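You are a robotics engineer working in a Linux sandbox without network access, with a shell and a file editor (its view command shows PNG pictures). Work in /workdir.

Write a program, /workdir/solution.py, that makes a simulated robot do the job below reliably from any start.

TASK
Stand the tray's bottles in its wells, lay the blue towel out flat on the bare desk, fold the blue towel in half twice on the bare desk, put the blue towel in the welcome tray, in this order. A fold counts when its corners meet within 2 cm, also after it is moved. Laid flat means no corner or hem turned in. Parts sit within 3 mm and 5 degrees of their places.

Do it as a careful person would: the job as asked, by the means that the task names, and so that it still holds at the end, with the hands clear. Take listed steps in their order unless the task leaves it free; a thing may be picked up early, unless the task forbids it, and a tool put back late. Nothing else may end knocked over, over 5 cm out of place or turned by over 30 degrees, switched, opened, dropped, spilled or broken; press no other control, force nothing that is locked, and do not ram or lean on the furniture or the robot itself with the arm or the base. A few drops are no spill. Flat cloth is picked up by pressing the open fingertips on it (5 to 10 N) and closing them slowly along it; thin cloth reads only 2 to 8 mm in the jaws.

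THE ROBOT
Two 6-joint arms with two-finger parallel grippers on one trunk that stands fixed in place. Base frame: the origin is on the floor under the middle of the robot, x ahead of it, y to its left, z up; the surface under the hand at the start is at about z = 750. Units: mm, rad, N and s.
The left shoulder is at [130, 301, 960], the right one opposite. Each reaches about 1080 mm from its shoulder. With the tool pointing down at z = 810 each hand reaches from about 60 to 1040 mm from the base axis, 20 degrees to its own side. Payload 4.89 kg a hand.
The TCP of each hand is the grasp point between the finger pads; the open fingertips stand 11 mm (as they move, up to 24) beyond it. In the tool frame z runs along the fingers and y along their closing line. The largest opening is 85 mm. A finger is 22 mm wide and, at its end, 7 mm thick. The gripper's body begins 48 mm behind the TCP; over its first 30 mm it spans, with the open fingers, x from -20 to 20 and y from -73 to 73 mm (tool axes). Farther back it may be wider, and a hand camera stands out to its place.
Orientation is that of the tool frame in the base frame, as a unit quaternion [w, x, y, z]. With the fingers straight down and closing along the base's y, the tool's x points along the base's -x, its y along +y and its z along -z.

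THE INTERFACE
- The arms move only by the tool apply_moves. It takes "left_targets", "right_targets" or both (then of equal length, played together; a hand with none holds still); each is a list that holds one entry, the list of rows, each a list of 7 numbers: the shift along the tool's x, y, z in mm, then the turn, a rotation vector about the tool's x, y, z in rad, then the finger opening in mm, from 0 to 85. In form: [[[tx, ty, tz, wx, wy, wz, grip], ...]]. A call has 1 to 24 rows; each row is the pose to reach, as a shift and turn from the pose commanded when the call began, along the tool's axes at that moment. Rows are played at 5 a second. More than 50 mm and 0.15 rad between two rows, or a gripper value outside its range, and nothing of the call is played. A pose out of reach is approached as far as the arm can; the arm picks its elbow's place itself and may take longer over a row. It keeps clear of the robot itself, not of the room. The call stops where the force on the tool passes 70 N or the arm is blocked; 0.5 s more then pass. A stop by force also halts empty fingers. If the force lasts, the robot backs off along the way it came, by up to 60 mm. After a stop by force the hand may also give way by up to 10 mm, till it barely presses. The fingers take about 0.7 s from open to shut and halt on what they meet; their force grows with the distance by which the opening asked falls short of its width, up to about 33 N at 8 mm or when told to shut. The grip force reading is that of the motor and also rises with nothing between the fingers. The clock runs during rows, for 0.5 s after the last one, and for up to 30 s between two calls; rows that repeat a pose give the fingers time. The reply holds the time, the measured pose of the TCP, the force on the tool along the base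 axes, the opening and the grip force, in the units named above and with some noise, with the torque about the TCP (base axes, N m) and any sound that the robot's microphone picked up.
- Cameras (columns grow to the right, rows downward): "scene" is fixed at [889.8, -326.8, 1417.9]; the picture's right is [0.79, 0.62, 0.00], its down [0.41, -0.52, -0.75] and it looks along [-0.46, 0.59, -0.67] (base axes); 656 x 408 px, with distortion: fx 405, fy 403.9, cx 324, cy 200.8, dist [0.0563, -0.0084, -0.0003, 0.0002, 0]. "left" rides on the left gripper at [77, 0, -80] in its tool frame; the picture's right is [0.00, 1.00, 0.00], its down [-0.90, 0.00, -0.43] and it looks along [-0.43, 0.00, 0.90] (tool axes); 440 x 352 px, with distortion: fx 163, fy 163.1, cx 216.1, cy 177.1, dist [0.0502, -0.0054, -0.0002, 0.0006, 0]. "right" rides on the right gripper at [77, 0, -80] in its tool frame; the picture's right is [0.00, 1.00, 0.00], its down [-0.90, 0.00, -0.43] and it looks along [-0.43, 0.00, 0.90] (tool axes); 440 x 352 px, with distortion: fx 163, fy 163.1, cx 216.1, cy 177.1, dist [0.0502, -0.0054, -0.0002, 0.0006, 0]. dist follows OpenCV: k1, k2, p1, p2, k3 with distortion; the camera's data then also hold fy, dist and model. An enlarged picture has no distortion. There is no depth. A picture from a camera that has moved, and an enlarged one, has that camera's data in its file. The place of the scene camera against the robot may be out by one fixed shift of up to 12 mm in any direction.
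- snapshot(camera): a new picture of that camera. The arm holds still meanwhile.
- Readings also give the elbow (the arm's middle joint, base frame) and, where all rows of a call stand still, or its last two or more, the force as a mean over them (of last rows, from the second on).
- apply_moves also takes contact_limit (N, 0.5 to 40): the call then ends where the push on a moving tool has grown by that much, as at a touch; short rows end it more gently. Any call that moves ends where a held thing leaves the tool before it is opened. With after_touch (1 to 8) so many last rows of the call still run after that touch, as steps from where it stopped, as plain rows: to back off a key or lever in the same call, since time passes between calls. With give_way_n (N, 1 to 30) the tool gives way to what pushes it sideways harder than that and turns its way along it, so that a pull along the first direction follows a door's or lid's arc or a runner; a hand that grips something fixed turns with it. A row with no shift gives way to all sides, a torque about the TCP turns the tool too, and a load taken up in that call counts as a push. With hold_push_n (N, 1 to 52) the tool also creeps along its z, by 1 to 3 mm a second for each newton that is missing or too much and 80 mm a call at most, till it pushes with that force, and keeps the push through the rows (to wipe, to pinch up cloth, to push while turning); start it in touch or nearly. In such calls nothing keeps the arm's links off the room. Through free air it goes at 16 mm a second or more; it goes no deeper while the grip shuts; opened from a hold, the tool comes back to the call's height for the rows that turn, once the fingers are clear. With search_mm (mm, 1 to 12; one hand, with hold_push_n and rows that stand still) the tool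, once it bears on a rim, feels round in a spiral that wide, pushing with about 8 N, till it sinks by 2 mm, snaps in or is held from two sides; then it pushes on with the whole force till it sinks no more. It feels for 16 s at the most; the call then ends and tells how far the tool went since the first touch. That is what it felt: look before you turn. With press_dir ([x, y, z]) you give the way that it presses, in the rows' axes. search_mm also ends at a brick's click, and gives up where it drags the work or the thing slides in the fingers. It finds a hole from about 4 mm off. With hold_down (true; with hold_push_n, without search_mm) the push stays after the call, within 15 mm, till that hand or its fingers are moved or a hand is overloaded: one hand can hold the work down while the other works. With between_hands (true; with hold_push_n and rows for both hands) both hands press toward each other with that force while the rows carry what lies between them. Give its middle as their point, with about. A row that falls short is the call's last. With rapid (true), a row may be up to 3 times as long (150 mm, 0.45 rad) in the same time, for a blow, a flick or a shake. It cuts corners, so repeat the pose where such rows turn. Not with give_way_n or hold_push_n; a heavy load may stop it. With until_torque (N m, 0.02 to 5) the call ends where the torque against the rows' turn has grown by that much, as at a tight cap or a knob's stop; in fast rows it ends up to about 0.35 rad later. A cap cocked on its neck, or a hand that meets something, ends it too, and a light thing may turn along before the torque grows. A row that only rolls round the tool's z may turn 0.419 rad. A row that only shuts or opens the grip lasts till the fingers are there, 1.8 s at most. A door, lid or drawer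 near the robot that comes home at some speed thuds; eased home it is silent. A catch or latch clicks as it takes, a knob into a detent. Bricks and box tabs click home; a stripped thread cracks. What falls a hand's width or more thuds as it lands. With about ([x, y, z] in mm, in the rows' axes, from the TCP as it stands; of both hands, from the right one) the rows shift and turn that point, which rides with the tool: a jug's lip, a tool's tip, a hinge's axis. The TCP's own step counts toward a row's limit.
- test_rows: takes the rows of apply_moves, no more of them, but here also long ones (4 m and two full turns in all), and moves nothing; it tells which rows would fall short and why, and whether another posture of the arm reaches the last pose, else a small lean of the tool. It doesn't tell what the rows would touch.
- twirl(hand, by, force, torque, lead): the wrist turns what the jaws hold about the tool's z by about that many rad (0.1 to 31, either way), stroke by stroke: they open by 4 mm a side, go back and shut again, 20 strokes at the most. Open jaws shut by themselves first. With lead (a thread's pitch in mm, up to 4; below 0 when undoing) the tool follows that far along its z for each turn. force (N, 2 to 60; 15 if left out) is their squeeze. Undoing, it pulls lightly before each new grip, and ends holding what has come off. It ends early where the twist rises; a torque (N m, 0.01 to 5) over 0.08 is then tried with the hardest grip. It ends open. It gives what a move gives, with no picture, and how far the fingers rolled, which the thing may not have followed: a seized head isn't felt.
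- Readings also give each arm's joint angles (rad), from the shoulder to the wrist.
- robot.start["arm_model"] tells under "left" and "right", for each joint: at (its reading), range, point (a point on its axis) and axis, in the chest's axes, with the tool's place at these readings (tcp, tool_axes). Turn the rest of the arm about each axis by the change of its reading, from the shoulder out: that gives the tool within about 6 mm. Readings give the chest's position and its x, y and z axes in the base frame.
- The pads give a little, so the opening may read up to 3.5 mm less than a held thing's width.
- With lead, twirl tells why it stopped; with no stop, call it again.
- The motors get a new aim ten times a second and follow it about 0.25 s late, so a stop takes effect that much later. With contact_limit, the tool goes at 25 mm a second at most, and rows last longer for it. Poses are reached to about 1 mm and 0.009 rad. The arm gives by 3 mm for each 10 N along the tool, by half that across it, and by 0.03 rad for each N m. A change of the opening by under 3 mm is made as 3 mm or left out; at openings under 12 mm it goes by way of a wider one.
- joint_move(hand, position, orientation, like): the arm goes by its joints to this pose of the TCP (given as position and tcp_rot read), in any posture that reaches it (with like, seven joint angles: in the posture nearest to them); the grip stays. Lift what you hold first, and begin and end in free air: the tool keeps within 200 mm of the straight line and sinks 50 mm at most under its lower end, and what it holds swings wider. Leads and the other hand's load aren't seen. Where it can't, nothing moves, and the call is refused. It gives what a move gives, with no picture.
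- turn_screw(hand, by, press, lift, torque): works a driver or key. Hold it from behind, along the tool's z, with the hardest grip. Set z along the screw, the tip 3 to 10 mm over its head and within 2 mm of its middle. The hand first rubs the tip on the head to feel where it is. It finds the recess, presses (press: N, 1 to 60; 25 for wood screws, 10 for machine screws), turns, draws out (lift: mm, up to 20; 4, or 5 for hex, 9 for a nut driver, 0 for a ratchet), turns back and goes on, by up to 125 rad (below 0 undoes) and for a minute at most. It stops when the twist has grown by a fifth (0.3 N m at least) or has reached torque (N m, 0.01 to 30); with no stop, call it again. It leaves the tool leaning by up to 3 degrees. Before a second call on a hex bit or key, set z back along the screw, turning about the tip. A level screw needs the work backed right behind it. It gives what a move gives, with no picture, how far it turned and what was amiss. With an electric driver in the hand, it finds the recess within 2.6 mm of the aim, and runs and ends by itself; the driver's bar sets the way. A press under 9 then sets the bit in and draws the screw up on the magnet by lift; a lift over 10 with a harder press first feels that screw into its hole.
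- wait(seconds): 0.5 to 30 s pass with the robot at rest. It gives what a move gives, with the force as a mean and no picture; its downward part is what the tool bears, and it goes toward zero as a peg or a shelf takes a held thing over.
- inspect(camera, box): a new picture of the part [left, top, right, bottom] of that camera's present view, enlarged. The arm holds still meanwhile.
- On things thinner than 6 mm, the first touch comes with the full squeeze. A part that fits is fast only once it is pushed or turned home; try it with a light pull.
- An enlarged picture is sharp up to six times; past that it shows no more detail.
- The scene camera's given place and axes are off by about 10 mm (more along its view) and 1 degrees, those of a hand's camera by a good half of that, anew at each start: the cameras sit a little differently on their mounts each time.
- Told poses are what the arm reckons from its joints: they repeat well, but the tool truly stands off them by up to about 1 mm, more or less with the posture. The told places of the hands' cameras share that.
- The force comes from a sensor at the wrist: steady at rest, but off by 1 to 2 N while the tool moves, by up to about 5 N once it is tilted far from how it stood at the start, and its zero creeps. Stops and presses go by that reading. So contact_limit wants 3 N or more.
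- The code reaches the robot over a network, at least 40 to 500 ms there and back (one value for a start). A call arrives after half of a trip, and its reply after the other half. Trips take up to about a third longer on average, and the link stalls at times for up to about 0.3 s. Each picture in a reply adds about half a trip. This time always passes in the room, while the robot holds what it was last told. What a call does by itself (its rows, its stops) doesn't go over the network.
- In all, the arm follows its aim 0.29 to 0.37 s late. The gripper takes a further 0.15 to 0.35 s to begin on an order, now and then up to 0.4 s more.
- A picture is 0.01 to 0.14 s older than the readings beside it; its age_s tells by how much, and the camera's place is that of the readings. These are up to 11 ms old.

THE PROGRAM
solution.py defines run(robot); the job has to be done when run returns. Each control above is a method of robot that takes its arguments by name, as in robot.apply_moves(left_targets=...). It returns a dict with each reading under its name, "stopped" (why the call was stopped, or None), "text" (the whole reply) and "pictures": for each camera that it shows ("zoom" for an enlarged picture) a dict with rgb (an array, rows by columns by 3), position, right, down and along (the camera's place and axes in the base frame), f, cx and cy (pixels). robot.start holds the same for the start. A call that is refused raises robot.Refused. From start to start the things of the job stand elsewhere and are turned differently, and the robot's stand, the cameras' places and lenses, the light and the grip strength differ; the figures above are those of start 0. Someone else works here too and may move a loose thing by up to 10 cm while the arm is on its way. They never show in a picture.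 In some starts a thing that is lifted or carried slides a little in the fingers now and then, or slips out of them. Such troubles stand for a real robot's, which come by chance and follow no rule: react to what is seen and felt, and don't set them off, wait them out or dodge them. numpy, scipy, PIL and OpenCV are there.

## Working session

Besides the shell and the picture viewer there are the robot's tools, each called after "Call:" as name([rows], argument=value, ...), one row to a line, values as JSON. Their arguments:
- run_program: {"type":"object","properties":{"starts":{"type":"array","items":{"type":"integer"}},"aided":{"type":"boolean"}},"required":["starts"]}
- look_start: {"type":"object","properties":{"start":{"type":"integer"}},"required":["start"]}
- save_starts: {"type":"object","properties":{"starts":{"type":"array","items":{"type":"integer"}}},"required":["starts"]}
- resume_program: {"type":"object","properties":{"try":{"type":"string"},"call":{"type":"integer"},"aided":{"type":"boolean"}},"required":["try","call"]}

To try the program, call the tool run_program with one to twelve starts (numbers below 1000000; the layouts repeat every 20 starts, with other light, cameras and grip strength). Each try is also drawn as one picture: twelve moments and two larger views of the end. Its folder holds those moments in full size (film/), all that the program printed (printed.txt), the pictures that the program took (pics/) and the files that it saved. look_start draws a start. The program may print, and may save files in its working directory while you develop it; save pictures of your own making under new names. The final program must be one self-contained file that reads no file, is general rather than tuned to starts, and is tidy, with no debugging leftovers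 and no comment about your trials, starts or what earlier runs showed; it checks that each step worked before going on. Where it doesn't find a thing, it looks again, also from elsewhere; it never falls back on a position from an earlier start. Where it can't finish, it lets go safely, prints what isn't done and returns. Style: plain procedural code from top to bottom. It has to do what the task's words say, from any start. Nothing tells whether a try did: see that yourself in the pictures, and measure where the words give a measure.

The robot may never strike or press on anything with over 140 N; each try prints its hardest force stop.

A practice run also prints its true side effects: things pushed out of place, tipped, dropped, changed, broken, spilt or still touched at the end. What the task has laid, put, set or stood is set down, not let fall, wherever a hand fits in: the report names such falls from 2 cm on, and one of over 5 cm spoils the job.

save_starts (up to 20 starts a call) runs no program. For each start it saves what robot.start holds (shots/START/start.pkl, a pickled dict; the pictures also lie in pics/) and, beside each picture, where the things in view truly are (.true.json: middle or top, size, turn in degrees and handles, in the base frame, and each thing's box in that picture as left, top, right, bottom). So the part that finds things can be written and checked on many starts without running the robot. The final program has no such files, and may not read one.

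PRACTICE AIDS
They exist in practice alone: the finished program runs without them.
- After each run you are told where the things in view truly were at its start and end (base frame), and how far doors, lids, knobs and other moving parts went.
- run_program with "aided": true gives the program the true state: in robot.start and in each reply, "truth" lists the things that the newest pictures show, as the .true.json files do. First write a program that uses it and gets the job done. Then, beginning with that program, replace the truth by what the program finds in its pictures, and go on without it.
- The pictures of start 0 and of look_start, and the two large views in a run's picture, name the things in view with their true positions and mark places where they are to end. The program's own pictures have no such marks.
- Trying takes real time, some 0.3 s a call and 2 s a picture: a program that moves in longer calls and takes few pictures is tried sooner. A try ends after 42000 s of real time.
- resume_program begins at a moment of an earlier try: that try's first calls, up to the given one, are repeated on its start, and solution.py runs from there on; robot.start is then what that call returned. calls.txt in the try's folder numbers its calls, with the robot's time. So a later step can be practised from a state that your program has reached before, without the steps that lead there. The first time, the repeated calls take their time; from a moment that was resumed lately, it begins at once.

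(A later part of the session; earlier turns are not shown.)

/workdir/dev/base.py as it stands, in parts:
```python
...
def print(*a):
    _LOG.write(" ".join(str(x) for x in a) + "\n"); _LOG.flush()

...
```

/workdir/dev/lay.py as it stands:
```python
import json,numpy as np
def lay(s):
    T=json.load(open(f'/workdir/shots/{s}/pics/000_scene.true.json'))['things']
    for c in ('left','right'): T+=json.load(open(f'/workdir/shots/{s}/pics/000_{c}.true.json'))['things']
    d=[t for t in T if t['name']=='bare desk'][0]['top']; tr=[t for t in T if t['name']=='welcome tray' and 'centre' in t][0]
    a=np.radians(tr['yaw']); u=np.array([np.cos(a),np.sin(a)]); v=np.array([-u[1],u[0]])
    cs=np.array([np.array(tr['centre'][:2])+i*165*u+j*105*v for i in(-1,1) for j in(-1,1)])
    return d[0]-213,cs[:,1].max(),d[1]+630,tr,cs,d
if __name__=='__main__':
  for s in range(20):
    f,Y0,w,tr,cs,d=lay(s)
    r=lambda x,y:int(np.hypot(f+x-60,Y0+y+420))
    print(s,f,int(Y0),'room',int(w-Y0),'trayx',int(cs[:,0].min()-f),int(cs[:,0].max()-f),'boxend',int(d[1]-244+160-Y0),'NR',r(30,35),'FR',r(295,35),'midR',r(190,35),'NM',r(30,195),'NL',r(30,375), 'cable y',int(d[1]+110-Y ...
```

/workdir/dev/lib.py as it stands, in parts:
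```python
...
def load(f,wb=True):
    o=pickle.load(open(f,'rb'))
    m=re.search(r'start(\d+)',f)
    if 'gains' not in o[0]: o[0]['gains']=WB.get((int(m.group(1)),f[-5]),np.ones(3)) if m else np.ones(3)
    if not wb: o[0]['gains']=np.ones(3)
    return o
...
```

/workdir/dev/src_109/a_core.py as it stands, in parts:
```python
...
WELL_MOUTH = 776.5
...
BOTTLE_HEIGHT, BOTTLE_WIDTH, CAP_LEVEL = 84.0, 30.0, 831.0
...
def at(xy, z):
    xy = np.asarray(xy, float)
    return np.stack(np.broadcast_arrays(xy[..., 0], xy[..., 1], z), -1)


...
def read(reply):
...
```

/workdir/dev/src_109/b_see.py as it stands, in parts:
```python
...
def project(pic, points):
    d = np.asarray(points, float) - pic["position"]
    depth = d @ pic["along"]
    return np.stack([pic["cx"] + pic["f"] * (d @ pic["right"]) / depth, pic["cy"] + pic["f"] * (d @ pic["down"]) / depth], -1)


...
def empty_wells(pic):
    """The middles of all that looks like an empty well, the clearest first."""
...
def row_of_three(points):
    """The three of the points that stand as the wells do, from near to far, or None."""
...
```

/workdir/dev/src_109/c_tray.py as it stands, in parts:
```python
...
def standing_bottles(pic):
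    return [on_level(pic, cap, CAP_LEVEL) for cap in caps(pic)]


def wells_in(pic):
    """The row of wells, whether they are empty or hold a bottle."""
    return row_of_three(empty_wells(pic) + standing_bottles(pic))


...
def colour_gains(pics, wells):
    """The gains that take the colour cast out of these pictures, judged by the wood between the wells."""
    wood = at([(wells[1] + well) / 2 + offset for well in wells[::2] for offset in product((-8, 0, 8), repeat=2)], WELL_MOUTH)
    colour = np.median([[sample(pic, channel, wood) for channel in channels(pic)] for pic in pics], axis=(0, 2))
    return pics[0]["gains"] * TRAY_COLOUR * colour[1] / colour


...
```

View /workdir/view/a.png

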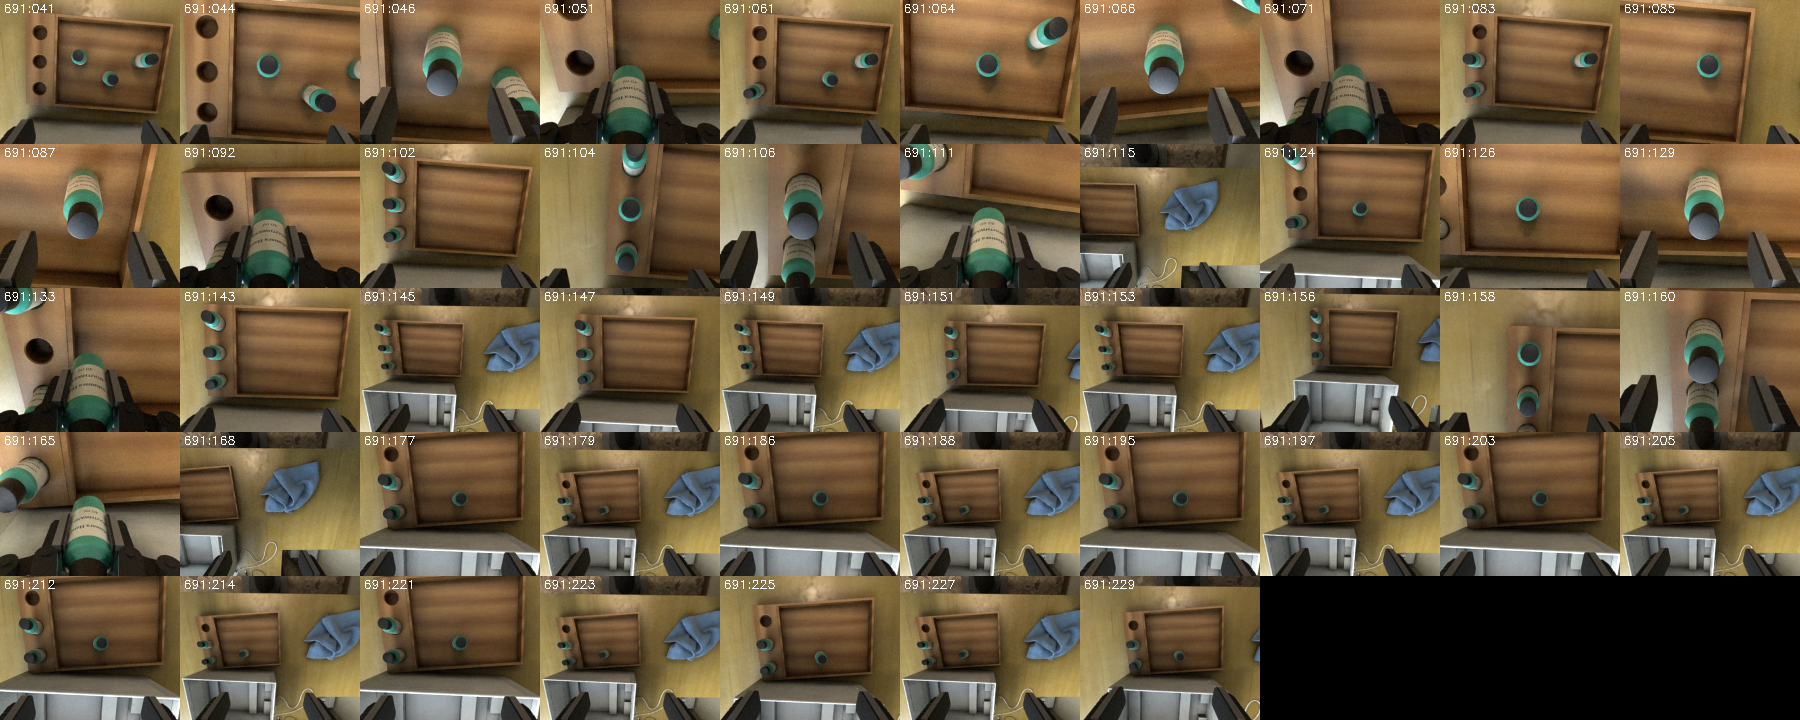

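View /workdir/runs/109_start691/film.png

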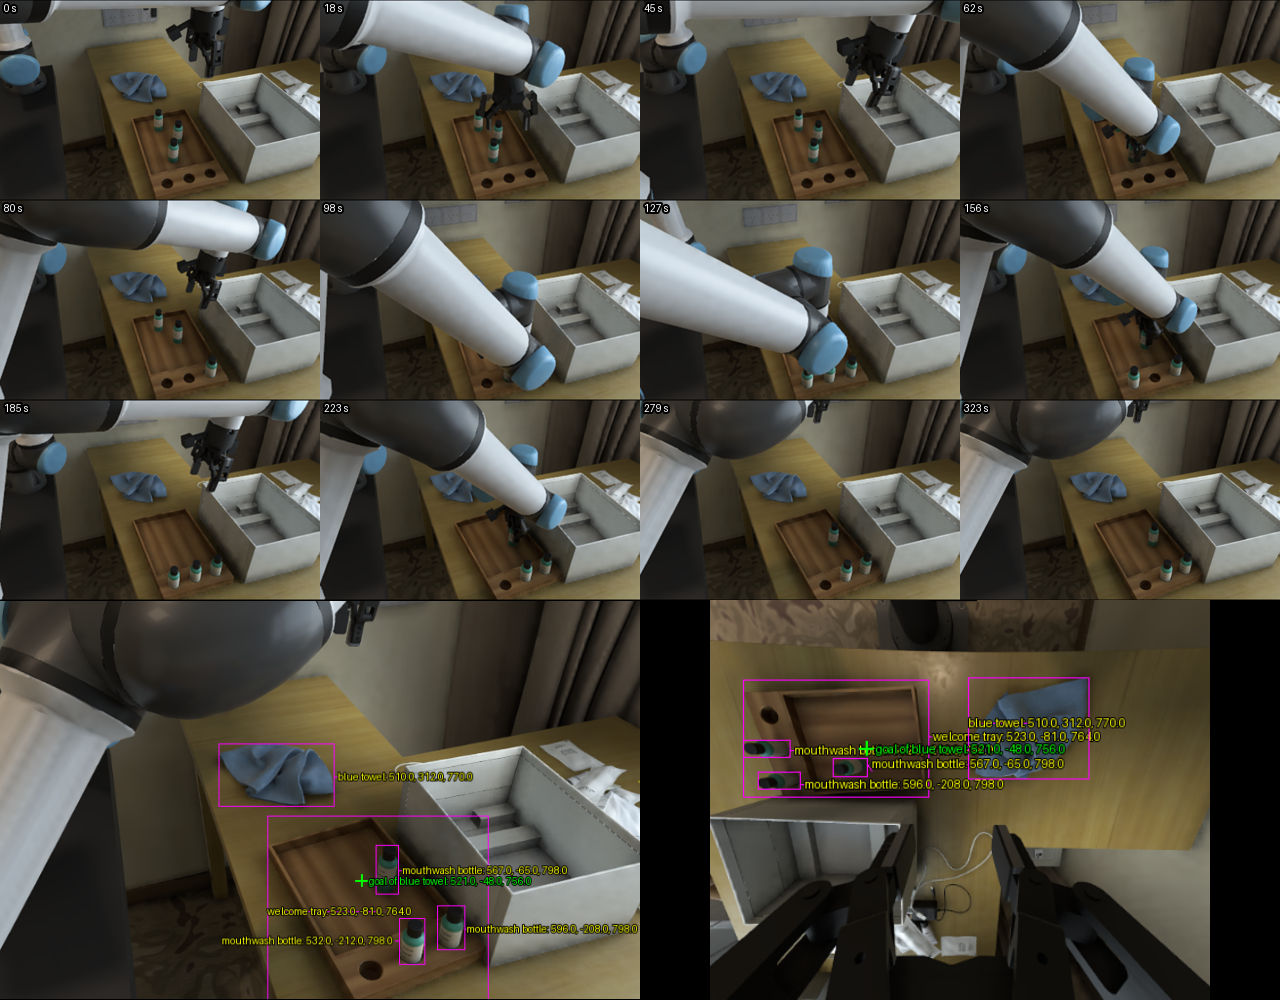

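```bash
cd /workdir && ls src && wc -l src/* solution.py && cat src/b_see.py
```

```text
a_core.py
b_see.py
c_tray.py
d_bottles.py
e_cloth.py
f_flat.py
g_fold.py
h_run.py
   258 src/a_core.py
   133 src/b_see.py
   108 src/c_tray.py
   204 src/d_bottles.py
   259 src/e_cloth.py
   189 src/f_flat.py
   317 src/g_fold.py
    35 src/h_run.py
  1458 solution.py
  2961 total


# ---------------------------------------------------------------- seeing

def corrected(pic, fix):
    """The picture with its camera turned by fix[:3] / 200 and shifted by fix[3:], in the camera's own axes."""
    axes = np.c_[pic["right"], pic["down"], pic["along"]]
    right, downward, along = (axes @ turned(fix[:3] / 200)).T
    return dict(pic, position=pic["position"] + axes @ fix[3:], right=right, down=downward, along=along)


def picture(h, box):
    pic = read(world["robot"].inspect(camera=h, box=[float(b) for b in box]))["pictures"]["zoom"]
    pic = corrected(dict(pic, gains=hand[h]["gains"]), hand[h]["fix"])
    dev_keep(h, pic)  # dev
    return pic


def view_pose(target, distance, yaw, lean):
    R = down(yaw, lean, yaw + np.pi)
    return target - R @ (CAMERA + distance * unit([-0.26, 0, 0.966])), R


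def look_at(h, target, distance, half_width, yaw=0.0, lean=0.26):
    """Takes a picture of the target from about that distance, clear of the fingers."""
    p, R = view_pose(target, distance, yaw, lean)
    for _ in range(30):
        if not reaches(h, p, R):
            p = p + at(10 * unit(ARM_BASE[h] + [450, 0] - p[:2]), 0)
    travel({h: [rise(h, min(p[2], 900)), (p, R, 85)]}, rest=1)
    return picture(h, [216 - half_width, 150 - 0.8 * half_width, 216 + half_width, 150 + 0.8 * half_width])


def project(pic, points):
    d = np.asarray(points, float) - pic["position"]
    depth = d @ pic["along"]
    return np.stack([pic["cx"] + pic["f"] * (d @ pic["right"]) / depth, pic["cy"] + pic["f"] * (d @ pic["down"]) / depth], -1)


def on_level(pic, pixels, z):
    """Where the rays of these pixels meet the level z, as x and y."""
    uv = (np.asarray(pixels, float) - [pic["cx"], pic["cy"]]) / pic["f"]
    ray = pic["along"] + uv[..., :1] * pic["right"] + uv[..., 1:] * pic["down"]
    return pic["position"][:2] + ray[..., :2] * (z - pic["position"][2]) / np.minimum(ray[..., 2:], -0.05)


def in_view(pic, points, margin=0):
    uv = project(pic, points)
    return np.all((uv >= margin) & (uv <= np.array(pic["rgb"].shape[1::-1]) - 1 - margin), axis=-1)


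def sample(pic, image, points):
    uv = project(pic, points)
    return map_coordinates(image, [uv[..., 1], uv[..., 0]], order=1, mode="nearest")


def channels(pic, blur=0.7):
    return cv2.split(cv2.GaussianBlur((pic["rgb"] * pic["gains"]).astype(np.float32), (0, 0), blur))


def level_grid(pic, z, step):
    """A grid of points on the level z over all that the picture shows; its rows run along x."""
    h, w = pic["rgb"].shape[:2]
    seen = np.clip(on_level(pic, [[0, 0], [w, 0], [0, h], [w, h]], z), pic["position"][:2] - 560, pic["position"][:2] + 560)
    xs, ys = (np.arange(low, high, step) for low, high in zip(seen.min(0), seen.max(0)))
    return at(np.stack(np.meshgrid(xs, ys, indexing="ij"), -1), z)


def towel_mask(pic, darkest=25):
    r, g, b = channels(pic, 0.8)
    return ((b - r > 0.08 * (b + r + 10)) & (b > g) & (b > darkest)).astype(np.uint8)


def well_middle(pic, image, middle):
    """Refines the middle of a well from the steps in brightness along rays."""
    rays = toward(np.linspace(0, 2 * np.pi, 48, endpoint=False)).T
    radii = WELL_RADIUS + np.arange(-3.5, 4, 0.2)
    for _ in range(3):
        values = sample(pic, image, at(middle + rays[:, None] * radii[:, None], WELL_MOUTH))
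        edge = radii[gaussian_filter1d(values, 3, axis=1, order=1, mode="nearest").argmax(1)]
        fit = least_squares(lambda v: edge - v[2] - rays @ v[:2], [0, 0, WELL_RADIUS], loss="soft_l1", f_scale=0.4)
        middle = middle + fit.x[:2]
    return middle


def empty_wells(pic):
    """The middles of all that looks like an empty well, the clearest first."""
    step = 1.5
    image = np.log(channels(pic, 0.4)[0] + 8)
    grid = level_grid(pic, WELL_MOUTH, step)
    top = cv2.GaussianBlur(sample(pic, image, grid), (0, 0), 0.8)
    steps = []
    for ray in toward(np.linspace(0, 2 * np.pi, 16, endpoint=False)).T:
        inside, outside = (np.roll(top, -np.round(ray * (WELL_RADIUS + d) / step).astype(int), (0, 1)) for d in (-3, 4.5))
        steps.append(outside - inside)
    score = np.sort(steps, axis=0)[1:6].mean(0) * cv2.erode(in_view(pic, grid).astype(np.uint8), np.ones((21, 21)))
    peaks = (score > 0.12) & (score == cv2.dilate(score, np.ones((21, 21))))
    return [well_middle(pic, image, p[:2]) for p in grid[peaks][np.argsort(-score[peaks])[:8]]]


def row_of_three(points):
    """The three of the points that stand as the wells do, from near to far, or None."""
    for trio in combinations(points, 3):
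        a, b, c = max(([trio[i], trio[i - 1], trio[i - 2]] for i in range(3)), key=lambda t: norm(t[0] - t[2]))
        if abs(norm(c - a) - 2 * WELL_PITCH) < 18 and norm(a + c - 2 * b) < 9:
            return np.array([a, b, c] if a[0] < c[0] else [c, b, a])
    return None


def bottle_masks(pic):
    """The pixels of the bottles' green glass, and those that are as black as their caps."""
    r, g, b = channels(pic)
    green = (g > 1.25 * r + 2) & (g > 1.03 * b)
    bright = np.median(r)
    black = ~green & (r - b < 0.1 * (r + b) + 2) & (b - r < 0.14 * (r + b) + 3) & (r < bright)
    return green, black


def caps(pic):
    """The pixels of the middles of the black patches that border on green glass and are much darker than it."""
    green, black = bottle_masks(pic)
    shade = channels(pic)[1]
    black = cv2.morphologyEx(black.astype(np.uint8), cv2.MORPH_OPEN, np.ones((3, 3)))
    count, labels, stats, middles = cv2.connectedComponentsWithStats(black)
    found = []
    for i in range(1, count):
        pixels_per_mm = pic["f"] / norm(at(on_level(pic, middles[i], TRAY_RIM + 30), TRAY_RIM + 30) - pic["position"])
        size, reach = stats[i, cv2.CC_STAT_AREA] / pixels_per_mm ** 2, 2 * int(8 * pixels_per_mm) + 3
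        if 70 < size < 1400:
            glass = shade[green & (cv2.dilate((labels == i).astype(np.uint8), np.ones((reach, reach))) > 0)]
            if len(glass) > 50 * pixels_per_mm ** 2 and np.median(shade[labels == i]) < min(size / 350, 0.63) * np.percentile(glass, 80):
                found.append(middles[i])
    return found
```

```bash
cd /workdir && cat src/c_tray.py src/d_bottles.py
```

```text
# ---------------------------------------------------------------- the tray and the desk

def overview(h, xy):
    travel({h: [rise(h, 900), (at(xy, 1120), down(0, 0.15), 85)]}, rest=1)
    return picture(h, [65, 5, 375, 253])


def standing_bottles(pic):
    return [on_level(pic, cap, CAP_LEVEL) for cap in caps(pic)]


def wells_in(pic):
    """The row of wells, whether they are empty or hold a bottle."""
    return row_of_three(empty_wells(pic) + standing_bottles(pic))


def search_wells():
    for xy in ((590, 30), (590, 240), (590, -170), (500, 130), (680, 130), (500, -80), (680, -80)):
        pic = overview("right", xy)
        wells = wells_in(pic)
        if wells is not None:
            return wells
    raise Trouble("the tray's wells were not found")


def colour_gains(pics, wells):
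    """The gains that take the colour cast out of these pictures, judged by the wood between the wells."""
    wood = at([(wells[1] + well) / 2 + offset for well in wells[::2] for offset in product((-8, 0, 8), repeat=2)], WELL_MOUTH)
    colour = np.median([[sample(pic, channel, wood) for channel in channels(pic)] for pic in pics], axis=(0, 2))
    return pics[0]["gains"] * TRAY_COLOUR * colour[1] / colour


def calibrate():
    """Finds how each hand camera sits on its mount, and its colour cast, from pictures of the wells taken from several sides."""
    for _ in range(3):
        wells, views = search_wells(), []
        for h in ("right", "left"):
            for yaw, lean, distance in ((0, 0.26, 350), (-1.3, 0.26, 250), (0, 0.45, 260), (0, 0, 240), (1.3, 0.26, 250)):
                try:
                    pic = look_at(h, at(wells[1], TRAY_RIM), distance, 90, yaw, lean)
                except Trouble:
                    continue
                row = row_of_three(empty_wells(pic))
                if row is not None:
                    views.append((h, pic, project(pic, at(row, WELL_MOUTH))))
            park(h)

        def misfit(v):
            fixes = {"left": v[:6], "right": v[6:12]}
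            gaps = [2 * (on_level(corrected(pic, fixes[h]), pixels, WELL_MOUTH + v[12]).ravel() - v[13:]) for h, pic, pixels in views]
            return np.r_[np.concatenate(gaps), v[:12] / 4, 2 * v[12], 3 * (norm(v[13:15] - v[17:]) - 2 * WELL_PITCH)]

        if all(sum(view[0] == h for view in views) >= 3 for h in HANDS):
            fit = least_squares(misfit, np.r_[np.zeros(13), wells.ravel()], loss="soft_l1")
            log("calibrate", len(views), str(fit.x[:13].round(1).tolist()), np.abs(fit.fun[:-14]).max().round(1))  # dev
            if np.abs(fit.fun[:-14]).max() < 6:
                wells = fit.x[13:].reshape(3, 2)
                for h, fix in zip(HANDS, (fit.x[:6], fit.x[6:12])):
                    hand[h].update(fix=fix, gains=colour_gains([pic for owner, pic, _ in views if owner == h], wells))
                return wells
    raise Trouble("the pictures of the wells do not agree")


def note_tray(wells, axis):
    """Notes where the tray stands; axis points roughly from its wells to its middle."""
    square = across(unit(wells[2] - wells[0]))
    axis = square * np.sign(square @ axis)
    middle = wells.mean(0) + WELLS_FROM_MIDDLE * axis
    reach = np.abs(np.c_[axis, across(axis)]) @ TRAY_HALF
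    world["tray"] = {"wells": wells, "axis": axis, "middle": middle, "low": middle - reach, "high": middle + reach}
    world["tray_end"] = max(middle[1] + reach[1], wells[:, 1].max() + 78)


def find_tray(wells):
    """Notes the tray; its compartment lies on the side of the wells where the bottles are."""
    pic = look_at("right", at(wells[1], TRAY_RIM), 380, 140)
    offsets = on_level(pic, np.argwhere(bottle_masks(pic)[0])[:, ::-1], TRAY_RIM) - wells[1]
    axis = across(unit(wells[2] - wells[0]))
    near = (np.abs(offsets @ across(axis)) < 120) & (np.abs(offsets @ axis) < 320)
    if not near.any():
        raise Trouble("no bottles were seen in the tray")
    note_tray(wells, axis * np.median(offsets[near] @ axis))


def desk_edge(pic, axis, span, stretch):
    """The coordinate, within span along this base axis, of the clearest straight edge that runs over the stretch."""
    ours, others = np.arange(*span, 1.0), np.arange(*stretch, 5.0)
    grid = np.stack(np.meshgrid(ours, others, indexing="ij"), -1)
    grid = at(grid[..., ::-1] if axis else grid, DESK)
    red, green, blue = (np.log(sample(pic, c, grid) + 8) for c in channels(pic))
    steps = [gaussian_filter1d(layer, 3, axis=0, order=1, mode="nearest") for layer in (green - blue, (red + green) / 4)]
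    strength = np.abs(np.median(np.sum(steps, axis=0) * in_view(pic, grid, 3), axis=1))
    return ours[strength.argmax()] if strength.max() > 0.012 else None


def find_desk():
    """Notes the desk's front edge and its end at the wall."""
    low, high = world["tray"]["low"], world["tray"]["high"]
    for y in (400, 300, 480):
        pic = overview("left", (low[0] + 190, high[1] + y))
        front = desk_edge(pic, 0, (low[0] - 130, low[0] + 20), (high[1] + 30, high[1] + 480))
        wall = desk_edge(pic, 1, (high[1] + 440, high[1] + 800), (low[0] + 20, low[0] + 300))
        if front and wall:
            world.update(front=front, wall=wall)
            return
    raise Trouble("the desk's edges were not found")


# ---------------------------------------------------------------- the bottles

def look_at_tray():
    """Notes where the tray is now; gives its empty wells and the bottles that are not in a well."""
    for attempt in range(4):
        axis = world["tray"]["axis"]
        if attempt:
            note_tray(search_wells(), axis)
        pic = look_at("right", at(world["tray"]["middle"] - 15 * axis, 840), 280 + 30 * attempt, 105 + 12 * attempt)
        wells = wells_in(pic)
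        if wells is not None:
            note_tray(wells, axis)
            bottles = standing_bottles(pic)
            empty = [well for well in wells if all(norm(well - bottle) > 10 for bottle in bottles)]
            loose = [bottle for bottle in bottles if norm(wells - bottle).min() > 10]
            log("tray", rel(wells[1]), "loose", rel(loose) if loose else "", "empty", len(empty), tray_truth(wells, bottles))  # dev
            if len(loose) >= len(empty) or loose and attempt > 1:
                return empty, loose
    raise Trouble("a bottle or the tray was not found")


def lying_bottle(pic, cap):
    """The middle of the bottle with this cap and the way from its foot to its cap, if it lies on its side."""
    red, _, blue = channels(pic)
    green, level = bottle_masks(pic)[0], TRAY_FLOOR + 22
    top = on_level(pic, cap, level)
    ways = toward(np.linspace(0, 2 * np.pi, 180, endpoint=False)).T

    def share(mask, distances):
        patch = np.array(list(product(distances, np.linspace(-12, 12, 9))))
        points = top - patch[:, :1] * ways[:, None] + patch[:, 1:] * across(ways)[:, None]
        return sample(pic, mask.astype(float), at(points, level)).mean(1)

    shoulder, label = share(green, [14, 17]), share(~green & (red < 1.5 * blue), [32, 42])
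    foot = share(green, [60, 65, 70]) * (shoulder > 0.4) * (label > 0.6)
    if foot.max() < 0.5:
        return None
    way = unit(ways[foot > 0.8 * foot.max()].sum(0))
    return top - 35 * way, way


def open_and_rise():
    """Opens the right hand a little and draws it back along its fingers."""
    p, R = hand["right"]["p"], hand["right"]["R"]
    move("right", grip=46, rest=3)
    travel({"right": [(p - 70 * R[:, 2], None, None)]}, speed=100)
    travel({"right": [rise("right", 900)]})


def grip_bottle():
    """Shuts the right hand; it opens again unless it then holds something as wide as a bottle."""
    move("right", grip=0, rest=2)
    log("grip", hands())  # dev
    if abs(hand["right"]["opening"] - BOTTLE_WIDTH) > 4:
        raise Trouble("the jaws missed the bottle")


def take_standing(pic, bottle, others):
    """Grips a standing bottle, with the fingers as far from the other bottles and the towel as they can be."""
    cloth = towel_mask(pic).astype(float)

    def room(yaw):
        fingers = bottle + np.linspace(-60, 60, 13)[:, None] * across(toward(yaw))
        walls = np.abs((fingers[3:-3] - compartment()) @ tray_axes()) - COMPARTMENT_HALF
        gap = min([norm(fingers - other).min() for other in others] + [45])
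        return gap - 30 * sample(pic, cloth, at(fingers[3:-3], 790)).max() - 10 * (walls.max() > -5) - 4 * abs(yaw)

    yaw = max(np.linspace(-1.4, 1.2, 14), key=room)
    travel({"right": [(at(bottle, 900), down(yaw), 52), (at(bottle, 880), None, None)]}, rest=1)
    if all(norm(seen - bottle) > 11 for seen in standing_bottles(picture("right", [150, 130, 290, 242]))):
        raise Moved("the bottle is no longer where it was")
    if touch_down("right", TRAY_FLOOR + BOTTLE_GRIP) and hand["right"]["p"][2] > TRAY_FLOOR + BOTTLE_GRIP + 6:
        raise Trouble("a finger met something beside the bottle")
    grip_bottle()


def take_lying(middle, R):
    """Grips a lying bottle; one that lies against the tray's wall is first rolled off it."""
    lean = np.arccos(np.clip(-R[2, 2], 0, 1))
    p = at(middle, TRAY_FLOOR + 2 + 11 * (np.sin(lean) + np.cos(lean))) - 12 * R[:, 2]
    travel({"right": [rise("right", 900), (at(p, 900), R, 46), (p + 45 * UP, None, None)]})
    for _ in range(3):
        touch_down("right", p[2] - 9)
        if hand["right"]["p"][2] < p[2] + 6:
            break
        inward = R[:, 1] * np.sign(R[:2, 1] @ (compartment() - middle))
        move("right", hand["right"]["p"] + 3 * UP + 9 * inward, speed=25)
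    move("right", hand["right"]["p"] + 2 * UP)
    grip_bottle()


def free_spots(others):
    """Places in the compartment, those with the most room first."""
    spots = [compartment() + tray_axes() @ offset for offset in product((-55, -25, 0, 25, 55), (-45, 0, 45))]
    return sorted(spots, key=lambda s: norm(s - compartment()) / 4 - min([norm(s - other) for other in others] + [110]))


def set_down_at(spot, R):
    """Lifts the held bottle over the rim, turns it and lowers it till it touches."""
    travel({"right": [(at(hand["right"]["p"], 855), None, None), (at(spot, 855), R, None)]}, speed=120)
    touch_down("right", TRAY_FLOOR + 15)
    open_and_rise()


def stand_up(middle, way, others):
    """Takes a lying bottle aslant and stands it; where it lies awkwardly, lays it handier first."""
    slant = down(heading(way), 0.85, heading(-way))
    grip = at(middle + 6 * way, TRAY_FLOOR + 25)
    if reaches("right", grip + 120 * UP, slant) and fits("right", grip, slant, others) and abs(heading(way) + 0.5) < 1.6:
        for spot, yaw in product(free_spots(others), (0, -0.5, 0.5, -1)):
            R, p = down(yaw, np.pi / 2 - 0.85, yaw), at(spot, TRAY_FLOOR + 48)
            if fits("right", p + 4 * UP, R, others):
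                take_lying(grip[:2], slant)
                return set_down_at(spot, R)
    handy = heading(world["tray"]["axis"] * -np.sign(world["tray"]["axis"][1]))
    turn = wrap(handy - heading(way))
    yaw = min((wrap(heading(way), np.pi) + k * np.pi for k in (-1, 0, 1)), key=lambda y: abs(y + turn / 2 + 0.3))
    take_lying(middle, down(np.clip(yaw, -2, 1.6)))
    set_down_at(free_spots(others)[0], down(np.clip(yaw + turn, -2, 1.6)))


def held_well(pic):
    """Whether the bottle's foot shows where it should under the jaws."""
    depths = np.arange(10, 100.0)
    front = hand["right"]["p"] + at([BOTTLE_WIDTH / 2, 0], depths) @ hand["right"]["R"].T
    green = depths[sample(pic, bottle_masks(pic)[0].astype(float), front) > 0.5]
    log("held", green.max() if len(green) else None, held_truth())  # dev
    return len(green) > 0 and abs(green.max() - BOTTLE_GRIP) < 12 and hand["right"]["opening"] > BOTTLE_WIDTH - 2


def carry_to(well, others):
    """Brings the held bottle beside the well and looks at both; gives the well's middle, or None if either has shifted."""
    axis = world["tray"]["axis"]
    start, beside = hand["right"]["p"][:2], well + 56 * axis
    crowded = any(norm(np.linspace(start, beside, 20) - other).min() < 62 for other in others)
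    z = TRAY_FLOOR + BOTTLE_GRIP + (100 if crowded else 55)
    R = down(wrap(heading(axis) - np.pi / 2, np.pi))
    travel({"right": [(at(start, z), None, None), (at(beside, z), R, None)]}, speed=120, rest=1)
    pic = picture("right", [116, 105, 316, 265])
    seen = [w for w in empty_wells(pic) if norm(w - well) < 12]
    log("well seen", [(w - well).round(1) for w in seen], hands())  # dev
    return seen[0] if held_well(pic) and seen else None


def seat_bottle(well):
    """Lowers the held bottle into the well, letting the well's mouth guide it; False if it stays outside."""
    over, seated = TRAY_RIM + BOTTLE_GRIP + 14, TRAY_RIM + tip_length(BOTTLE_WIDTH) + 2
    for miss in ([0, 0], [3.5, 0], [-3.5, 0], [0, 3.5], [0, -3.5]):
        travel({"right": [rise("right", over), (at(well + miss, max(over, hand["right"]["p"][2])), None, None)]}, speed=80, rest=1)
        if touch_down("right", seated):
            route({"right": [(None, None, None)]}, rest=12, hold_push_n=6, give_way_n=1)
        log("seat", hands(), held_truth())  # dev
        if hand["right"]["opening"] < BOTTLE_WIDTH - 2:
            return False
        if hand["right"]["p"][2] < seated + 5:
            move("right", at(hand["right"]["p"], seated + 1))
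            return True
    return False


def put_bottle_back(others):
    """Stands the held bottle in the compartment, wherever the tray is now."""
    travel({"right": [rise("right", 880)]}, speed=120)
    if hand["right"]["opening"] > 10:
        wells = wells_in(overview("left", world["tray"]["middle"] + [40, 290]))
        park("left")
        if wells is not None:
            note_tray(wells, world["tray"]["axis"])
        spot = min(free_spots(others)[:4], key=lambda s: norm(s - hand["right"]["p"][:2]))
        move("right", at(spot, 880), speed=120)
        touch_down("right", TRAY_FLOOR + 35)


def stand_bottles():
    """Stands the bottles in the wells till a picture shows a cap over each; a bottle that gives trouble is left for later."""
    make_way("right")
    for attempt in range(30):
        empty, others = look_at_tray()
        if not empty:
            return
        others.sort(key=lambda b: (b - empty[-1]) @ world["tray"]["axis"])
        bottle = others.pop(attempt // 4 % len(others))
        pic = look_at("right", at(bottle, CAP_LEVEL), 190, 95)
        free = [cap for cap in caps(pic) if norm(world["tray"]["wells"] - on_level(pic, cap, CAP_LEVEL)).min() > 10]
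        cap = min(free, key=lambda c: norm(on_level(pic, c, CAP_LEVEL) - bottle), default=None)
        if cap is None:
            continue
        try:
            lying = lying_bottle(pic, cap)
            if lying:
                log("lying", rel(lying[0]), lying[1].round(2))  # dev
                stand_up(*lying, others)
                continue
            take_standing(pic, on_level(pic, cap, CAP_LEVEL), others)
            well = carry_to(empty[-1], others)
            if well is None or not seat_bottle(well):
                put_bottle_back(others)
        except Trouble as trouble:
            print("Setback:", trouble)
            log("trouble", trouble)  # dev
        open_and_rise()
    raise Trouble("not every well holds a bottle")
```

```bash
cd /workdir && cat runs/109_start691/printed.txt | head -60; ls runs/109_start691/pics | head -150 | tr '\n' ' '; cat dev/ovh6.py | head -50; cat dev/lib.py
```

```text
Setback: a hand fell short
Setback: a hand fell short
Setback: a hand fell short
Setback: a hand fell short
Setback: a hand fell short
Setback: a hand fell short
Setback: a hand fell short
Setback: a hand fell short
Not done: stand the bottles in the wells, lay the towel out flat, fold the towel twice, put the towel in the tray
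000_left.json 000_left.png 000_right.json 000_right.png 000_scene.json 000_scene.png 003_zoom.json 003_zoom.png 006_zoom.json 006_zoom.png 008_zoom.json 008_zoom.png 011_zoom.json 011_zoom.png 013_zoom.json 013_zoom.png 016_zoom.json 016_zoom.png 020_zoom.json 020_zoom.png 022_zoom.json 022_zoom.png 025_zoom.json 025_zoom.png 027_zoom.json 027_zoom.png 030_zoom.json 030_zoom.png 034_zoom.json 034_zoom.png 037_zoom.json 037_zoom.png 041_zoom.json 041_zoom.png 044_zoom.json 044_zoom.png 046_zoom.json 046_zoom.png 051_zoom.json 051_zoom.png 061_zoom.json 061_zoom.png 064_zoom.json 064_zoom.png 066_zoom.json 066_zoom.png 071_zoom.json 071_zoom.png 083_zoom.json 083_zoom.png 085_zoom.json 085_zoom.png 087_zoom.json 087_zoom.png 092_zoom.json 092_zoom.png 102_zoom.json 102_zoom.png 104_zoom.json 104_zoom.png 106_zoom.json 106_zoom.png 111_zoom.json 111_zoom.png 115_zoom.json 115_zoom.png 124_zoom.json 124_zoom.png 126_zoom.json 126_zoom.png 129_zoom.json 129_zoom.png 133_zoom.json 133_zoom.png 143_zoom.json 143_zoom.png 145_zoom.json 145_zoom.png 147_zoom.json 147_zoom.png 149_zoom.json 149_zoom.png 151_zoom.json 151_zoom.png 153_zoom.json 153_zoom.png 156_zoom.json 156_zoom.png 158_zoom.json 158_zoom.png 160_zoom.json 160_zoom.png 165_zoom.json 165_zoom.png 168_zoom.json 168_zoom.png 177_zoom.json 177_zoom.png 179_zoom.json 179_zoom.png 186_zoom.json 186_zoom.png 188_zoom.json 188_zoom.png 195_zoom.json 195_zoom.png 197_zoom.json 197_zoom.png 203_zoom.json 203_zoom.png 205_zoom.json 205_zoom.png 212_zoom.json 212_zoom.png 214_zoom.json 214_zoom.png 221_zoom.json 221_zoom.png 223_zoom.json 223_zoom.png 225_zoom.json 225_zoom.png 227_zoom.json 227_zoom.png 229_zoom.json 229_zoom.png 231_zoom.json 231_zoom.png 238_zoom.json 238_zoom.png 240_zoom.json 240_zoom.png 247_zoom.json 247_zoom.png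 249_zoom.json 249_zoom.png 251_zoom.json 251_zoom.png 253_zoom.json 253_zoom.png exec(open('/workdir/dev/lib.py').read())
import ast,json
R=[]
for run in ('097','104','105','108'):
    for l in open(f'dev/ends_{run}.txt'):
        s,c=l.split(' ',1); C=np.array(ast.literal_eval(c)); C=C[np.argsort(C[:,2])]
        fs=sorted(glob.glob(f'runs/{run}_start{s}/pics/*_zoom.png')); last=None; prev=None
        for f in fs:
            j=json.load(open(f[:-3]+'json'))
            if j['f']>480 and j['along'][1]<-0.35 and j['right'][0]>0.85 and j['position'][2]<960 and prev:
                mk=lambda f,j:{**{k:np.array(v) if isinstance(v,list) else v for k,v in j.items()},'rgb':cv2.imread(f)[:,:,::-1],'gains':np.ones(3)}
                o=towel_outline(mk(*prev),757)
                if o is not None and np.ptp(o[:,1])>350: last=(mk(f,j),fold_frame(o,toward(np.pi/2))[1])
            prev=(f,j)
        if not last: continue
        pic,way=last
        o=towel_outline(pic,754,8); c=hem_corner(o,way); top=top_corner(pic,c,way,762); near=o[norm(o-c)<28]
        est=[round(float((near[np.argmax(near@(way-k*across(way)))]-top)@across(way)),1) for k in (0.1,0.15,0.2,0.3)]
        R.append((int(C[1,0]-C[0,0]),s,est,round(norm(C[:,None,:2]-C[:,:2]).max())))
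for r in sorted(R,reverse=True): print(*r)
import os,sys,glob,pickle,numpy as np,cv2
sys.path.insert(0,'/workdir/dev')
os.chdir('/tmp')
exec(''.join(open(f).read() for f in sorted(glob.glob('/workdir/src/*.py'))+['/workdir/dev/hooks.py']))
os.chdir('/workdir')
from lay import lay
np.set_printoptions(precision=1,suppress=True,linewidth=200)
import re
WB=pickle.load(open('/workdir/dev/wb.pkl','rb')) if os.path.exists('/workdir/dev/wb.pkl') else {}
def load(f,wb=True):
    o=pickle.load(open(f,'rb'))
    m=re.search(r'start(\d+)',f)
    if 'gains' not in o[0]: o[0]['gains']=WB.get((int(m.group(1)),f[-5]),np.ones(3)) if m else np.ones(3)
    if not wb: o[0]['gains']=np.ones(3)
    return o
def set_layout(s):
    f,Y0,w,tr,cs,d=lay(s)
    u = toward(np.radians(tr["yaw"])); v = across(u) * np.sign(across(u)[0])
    note_tray(np.array([tr["centre"][:2] + 132 * u + k * 63 * v for k in (-1, 0, 1)]), -u)
    world.update(front=d[0] - 225, wall=d[1] + 642)
```

```bash
cd /workdir && cat > dev/w691.py <<'EOF'
exec(open('/workdir/dev/lib.py').read())
import json
def mk(f):
    j=json.load(open(f[:-3]+'json'))
    return {**{k:np.array(v) if isinstance(v,list) else v for k,v in j.items()},'rgb':cv2.imread(f)[:,:,::-1].copy(),'gains':np.ones(3)}
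run=sys.argv[1]
P=lambda n: mk(f'runs/{run}/pics/{n:03d}_zoom.png')
cal=[P(n) for n in (6,8,11,13,16)]
w=row_of_three(empty_wells(cal[0])); print(w)
g=colour_gains(cal,w); print(g.round(3).tolist())
tiles=[]
for n in map(int,sys.argv[2:]):
    pic=P(n); pic['gains']=g
    e=empty_wells(pic); b=standing_bottles(pic); r=wells_in(pic)
    print(n,'empty',np.round(e).tolist(),'caps',np.round(b).tolist(),'row',None if r is None else r.round().tolist())
    im=pic['rgb'][:,:,::-1].copy()
    for p in e: cv2.circle(im,tuple(project(pic,at(p,WELL_MOUTH)).astype(int)),10,(0,255,255),2)
    for p in b: cv2.circle(im,tuple(project(pic,at(p,CAP_LEVEL)).astype(int)),6,(0,0,255),2)
    cv2.putText(im,str(n),(5,25),0,0.8,(255,0,255),2)
    tiles.append(cv2.resize(im,(600,480)))
while len(tiles)%3: tiles.append(tiles[0]*0)
cv2.imwrite('view/a.png',np.vstack([np.hstack(tiles[i:i+3]) for i in range(0,len(tiles),3)]))
EOF
python3 dev/w691.py 109_start691 44 64 83 102 124 143 145 156 177; sed -n 1,60p src/a_core.py; cat src/h_run.py
```

```text
[[ 418.4 -198.9]
 [ 482.8 -204.1]
 [ 546.5 -209. ]]
[0.999, 1.0, 1.029]
44 empty [[481.0, -204.0], [546.0, -209.0], [417.0, -199.0], [470.0, -109.0], [532.0, -19.0], [582.0, -226.0], [586.0, 3.0], [571.0, -158.0]] caps [[473.0, -109.0], [521.0, -38.0]] row [[417.0, -199.0], [481.0, -204.0], [546.0, -209.0]]
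64 empty [[466.0, 59.0], [515.0, -39.0], [637.0, -147.0], [506.0, 32.0]] caps [[478.0, 38.0], [518.0, -40.0]] row None
83 empty [[416.0, -199.0], [553.0, -234.0], [476.0, -227.0], [475.0, 59.0], [638.0, -248.0], [624.0, -208.0]] caps [[480.0, -206.0], [479.0, 37.0], [546.0, -212.0]] row [[416.0, -199.0], [480.0, -206.0], [546.0, -212.0]]
102 empty [[553.0, -233.0], [399.0, -221.0], [476.0, -227.0], [620.0, -204.0]] caps [[414.0, -201.0], [480.0, -206.0], [546.0, -212.0]] row [[414.0, -201.0], [480.0, -206.0], [546.0, -212.0]]
124 empty [[497.0, -208.0], [564.0, -233.0], [409.0, -228.0], [529.0, -68.0], [561.0, -209.0], [627.0, -214.0]] caps [[430.0, -208.0], [531.0, -70.0], [561.0, -211.0]] row [[497.0, -208.0], [561.0, -209.0], [627.0, -214.0]]
143 empty [[571.0, -234.0], [494.0, -231.0], [417.0, -229.0], [619.0, -208.0], [656.0, -246.0]] caps [[431.0, -208.0], [497.0, -210.0]] row None
145 empty [[563.0, -246.0], [415.0, -241.0], [489.0, -243.0], [618.0, -205.0], [881.0, 33.0], [851.0, -82.0], [849.0, -12.0], [619.0, -159.0]] caps [[429.0, -209.0], [494.0, -211.0], [559.0, -212.0]] row [[429.0, -209.0], [494.0, -211.0], [559.0, -212.0]]
156 empty [[560.0, -223.0], [411.0, -223.0], [490.0, -221.0], [854.0, -260.0], [872.0, 33.0], [749.0, -288.0], [617.0, -212.0], [853.0, -14.0]] caps [[430.0, -206.0], [495.0, -209.0], [560.0, -212.0]] row [[495.0, -209.0], [560.0, -212.0], [617.0, -212.0]]
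177 empty [[460.0, -221.0], [516.0, -241.0], [592.0, -229.0], [560.0, -67.0], [635.0, -50.0]] caps [[524.0, -218.0], [561.0, -68.0]] row None
"""Stands the bottles in the tray's wells, lays the towel flat, folds it twice and puts it in the tray.

Lengths are in mm and angles in rad, in the base frame. All seeing is done with the hand cameras.
"""
from itertools import combinations, product

import cv2
import numpy as np
from scipy.ndimage import gaussian_filter1d, gaussian_gradient_magnitude, grey_closing, map_coordinates, maximum_filter1d, median_filter
from scipy.optimize import least_squares
from scipy.spatial.transform import Rotation

# The robot
HANDS = ("left", "right")
SIDE = {"left": 1, "right": -1}
ARM_BASE = {"left": np.array([60.0, 420.0]), "right": np.array([60.0, -420.0])}
PARKING = {"left": np.array([470.0, 620.0, 1080.0]), "right": np.array([400.0, -600.0, 1060.0])}
SHOULDER_Z, UPPER_ARM, FOREARM, ARM_RADIUS = 960.0, 425.0, 392.0, 56.0
CAMERA = np.array([77.0, 0.0, -80.0])
HAND_BALLS = np.array([[0, 0, -60, 26], [0, 42, -40, 22], [0, -42, -40, 22], [0, 0, -105, 42], [0, 0, -160, 44],
                       [0, 0, -230, 62], [*CAMERA, 28]], float)  # x, y, z in the tool frame, and radius

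# The things
DESK = 750.0
DESK_DEPTH = 450.0
BOX_DEPTH, BOX_FROM_WALL, BOX_TOP = 292.0, (715.0, 1055.0), 905.0  # the room that is kept free for the white box
CLEAR = 945.0  # a height at which a hand passes over everything on the desk
TRAY_FLOOR, TRAY_RIM = 756.0, 778.0
WELL_MOUTH = 776.5
TRAY_HALF = np.array([165.0, 105.0])
TRAY_COLOUR = np.array([1.32, 1.0, 0.69])
WELLS_FROM_MIDDLE, WELL_PITCH, WELL_RADIUS = 132.0, 63.5, 16.0
COMPARTMENT_FROM_MIDDLE, COMPARTMENT_HALF = 33.0, np.array([124.0, 97.0])
BOTTLE_HEIGHT, BOTTLE_WIDTH, CAP_LEVEL = 84.0, 30.0, 831.0
BOTTLE_GRIP = 43.0  # the height of the TCP over the foot of a held bottle
TOWEL_LONG, TOWEL_SHORT = 399.0, 295.0
TOWEL_AREA = TOWEL_LONG * TOWEL_SHORT
PINCH_WIDTH = 36.0
FOLD_LEAN = 0.87  # how far the hand leans to get a finger under a fold
CREEP = 2.0  # how far off its middle the towel is pinched, as the upper half of a fold comes out longer
SPRING_BACK = 7.0  # how much of a pull on one layer is lost when the jaws let go
PATIENCE = 4000.0  # s; after that the towel is not spread anew

UP = np.array([0.0, 0.0, 1.0])

hand = {h: {"fix": np.zeros(6), "gains": np.ones(3)} for h in HANDS}  # the latest readings, and the camera's corrections
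world = {}                                                            # the robot, and what has been seen of the room


class Trouble(Exception):
    """A step did not work."""


class Moved(Trouble):
    """A thing is no longer where it was seen."""


# ---------------------------------------------------------------- geometry

def unit(v):


# ---------------------------------------------------------------- the job

def look_around():
    park("left")
    find_tray(calibrate())
    park("right")
    find_desk()


def run(robot):
    world["robot"] = robot
    read(robot.start)
    for h in HANDS:
        hand[h]["grip"] = 85
    tasks = ["stand the bottles in the wells", "lay the towel out flat", "fold the towel twice", "put the towel in the tray"]
    steps = [(0, look_around), (0, stand_bottles), (1, lay_out_flat), (2, first_fold), (2, second_fold), (2, even_out_on_desk),
             (3, stand_bottles), (3, put_in_tray), (3, stand_bottles), (3, even_out_in_tray)]
    done, troubles = 0, 0
    done = dev_begin(robot)  # dev
    while done < len(steps) and troubles < 8:
        try:
            log("===", steps[done][1].__name__, D["n"] - 1)  # dev
            steps[done][1]()
            done += 1
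        except Trouble as trouble:
            print("Setback:", trouble)
            log("SETBACK", trouble, hands())  # dev
            put_towel_down()
            troubles += 1
            troubles += D.get("impatience", 0) * (not isinstance(trouble, Moved))  # dev
            done = done if isinstance(trouble, Moved) else min(done, 2)
    route({h: [rise(h, 1000)] for h in HANDS})
    print("Done." if done == len(steps) else "Not done: " + ", ".join(tasks[steps[done][0]:]))
```

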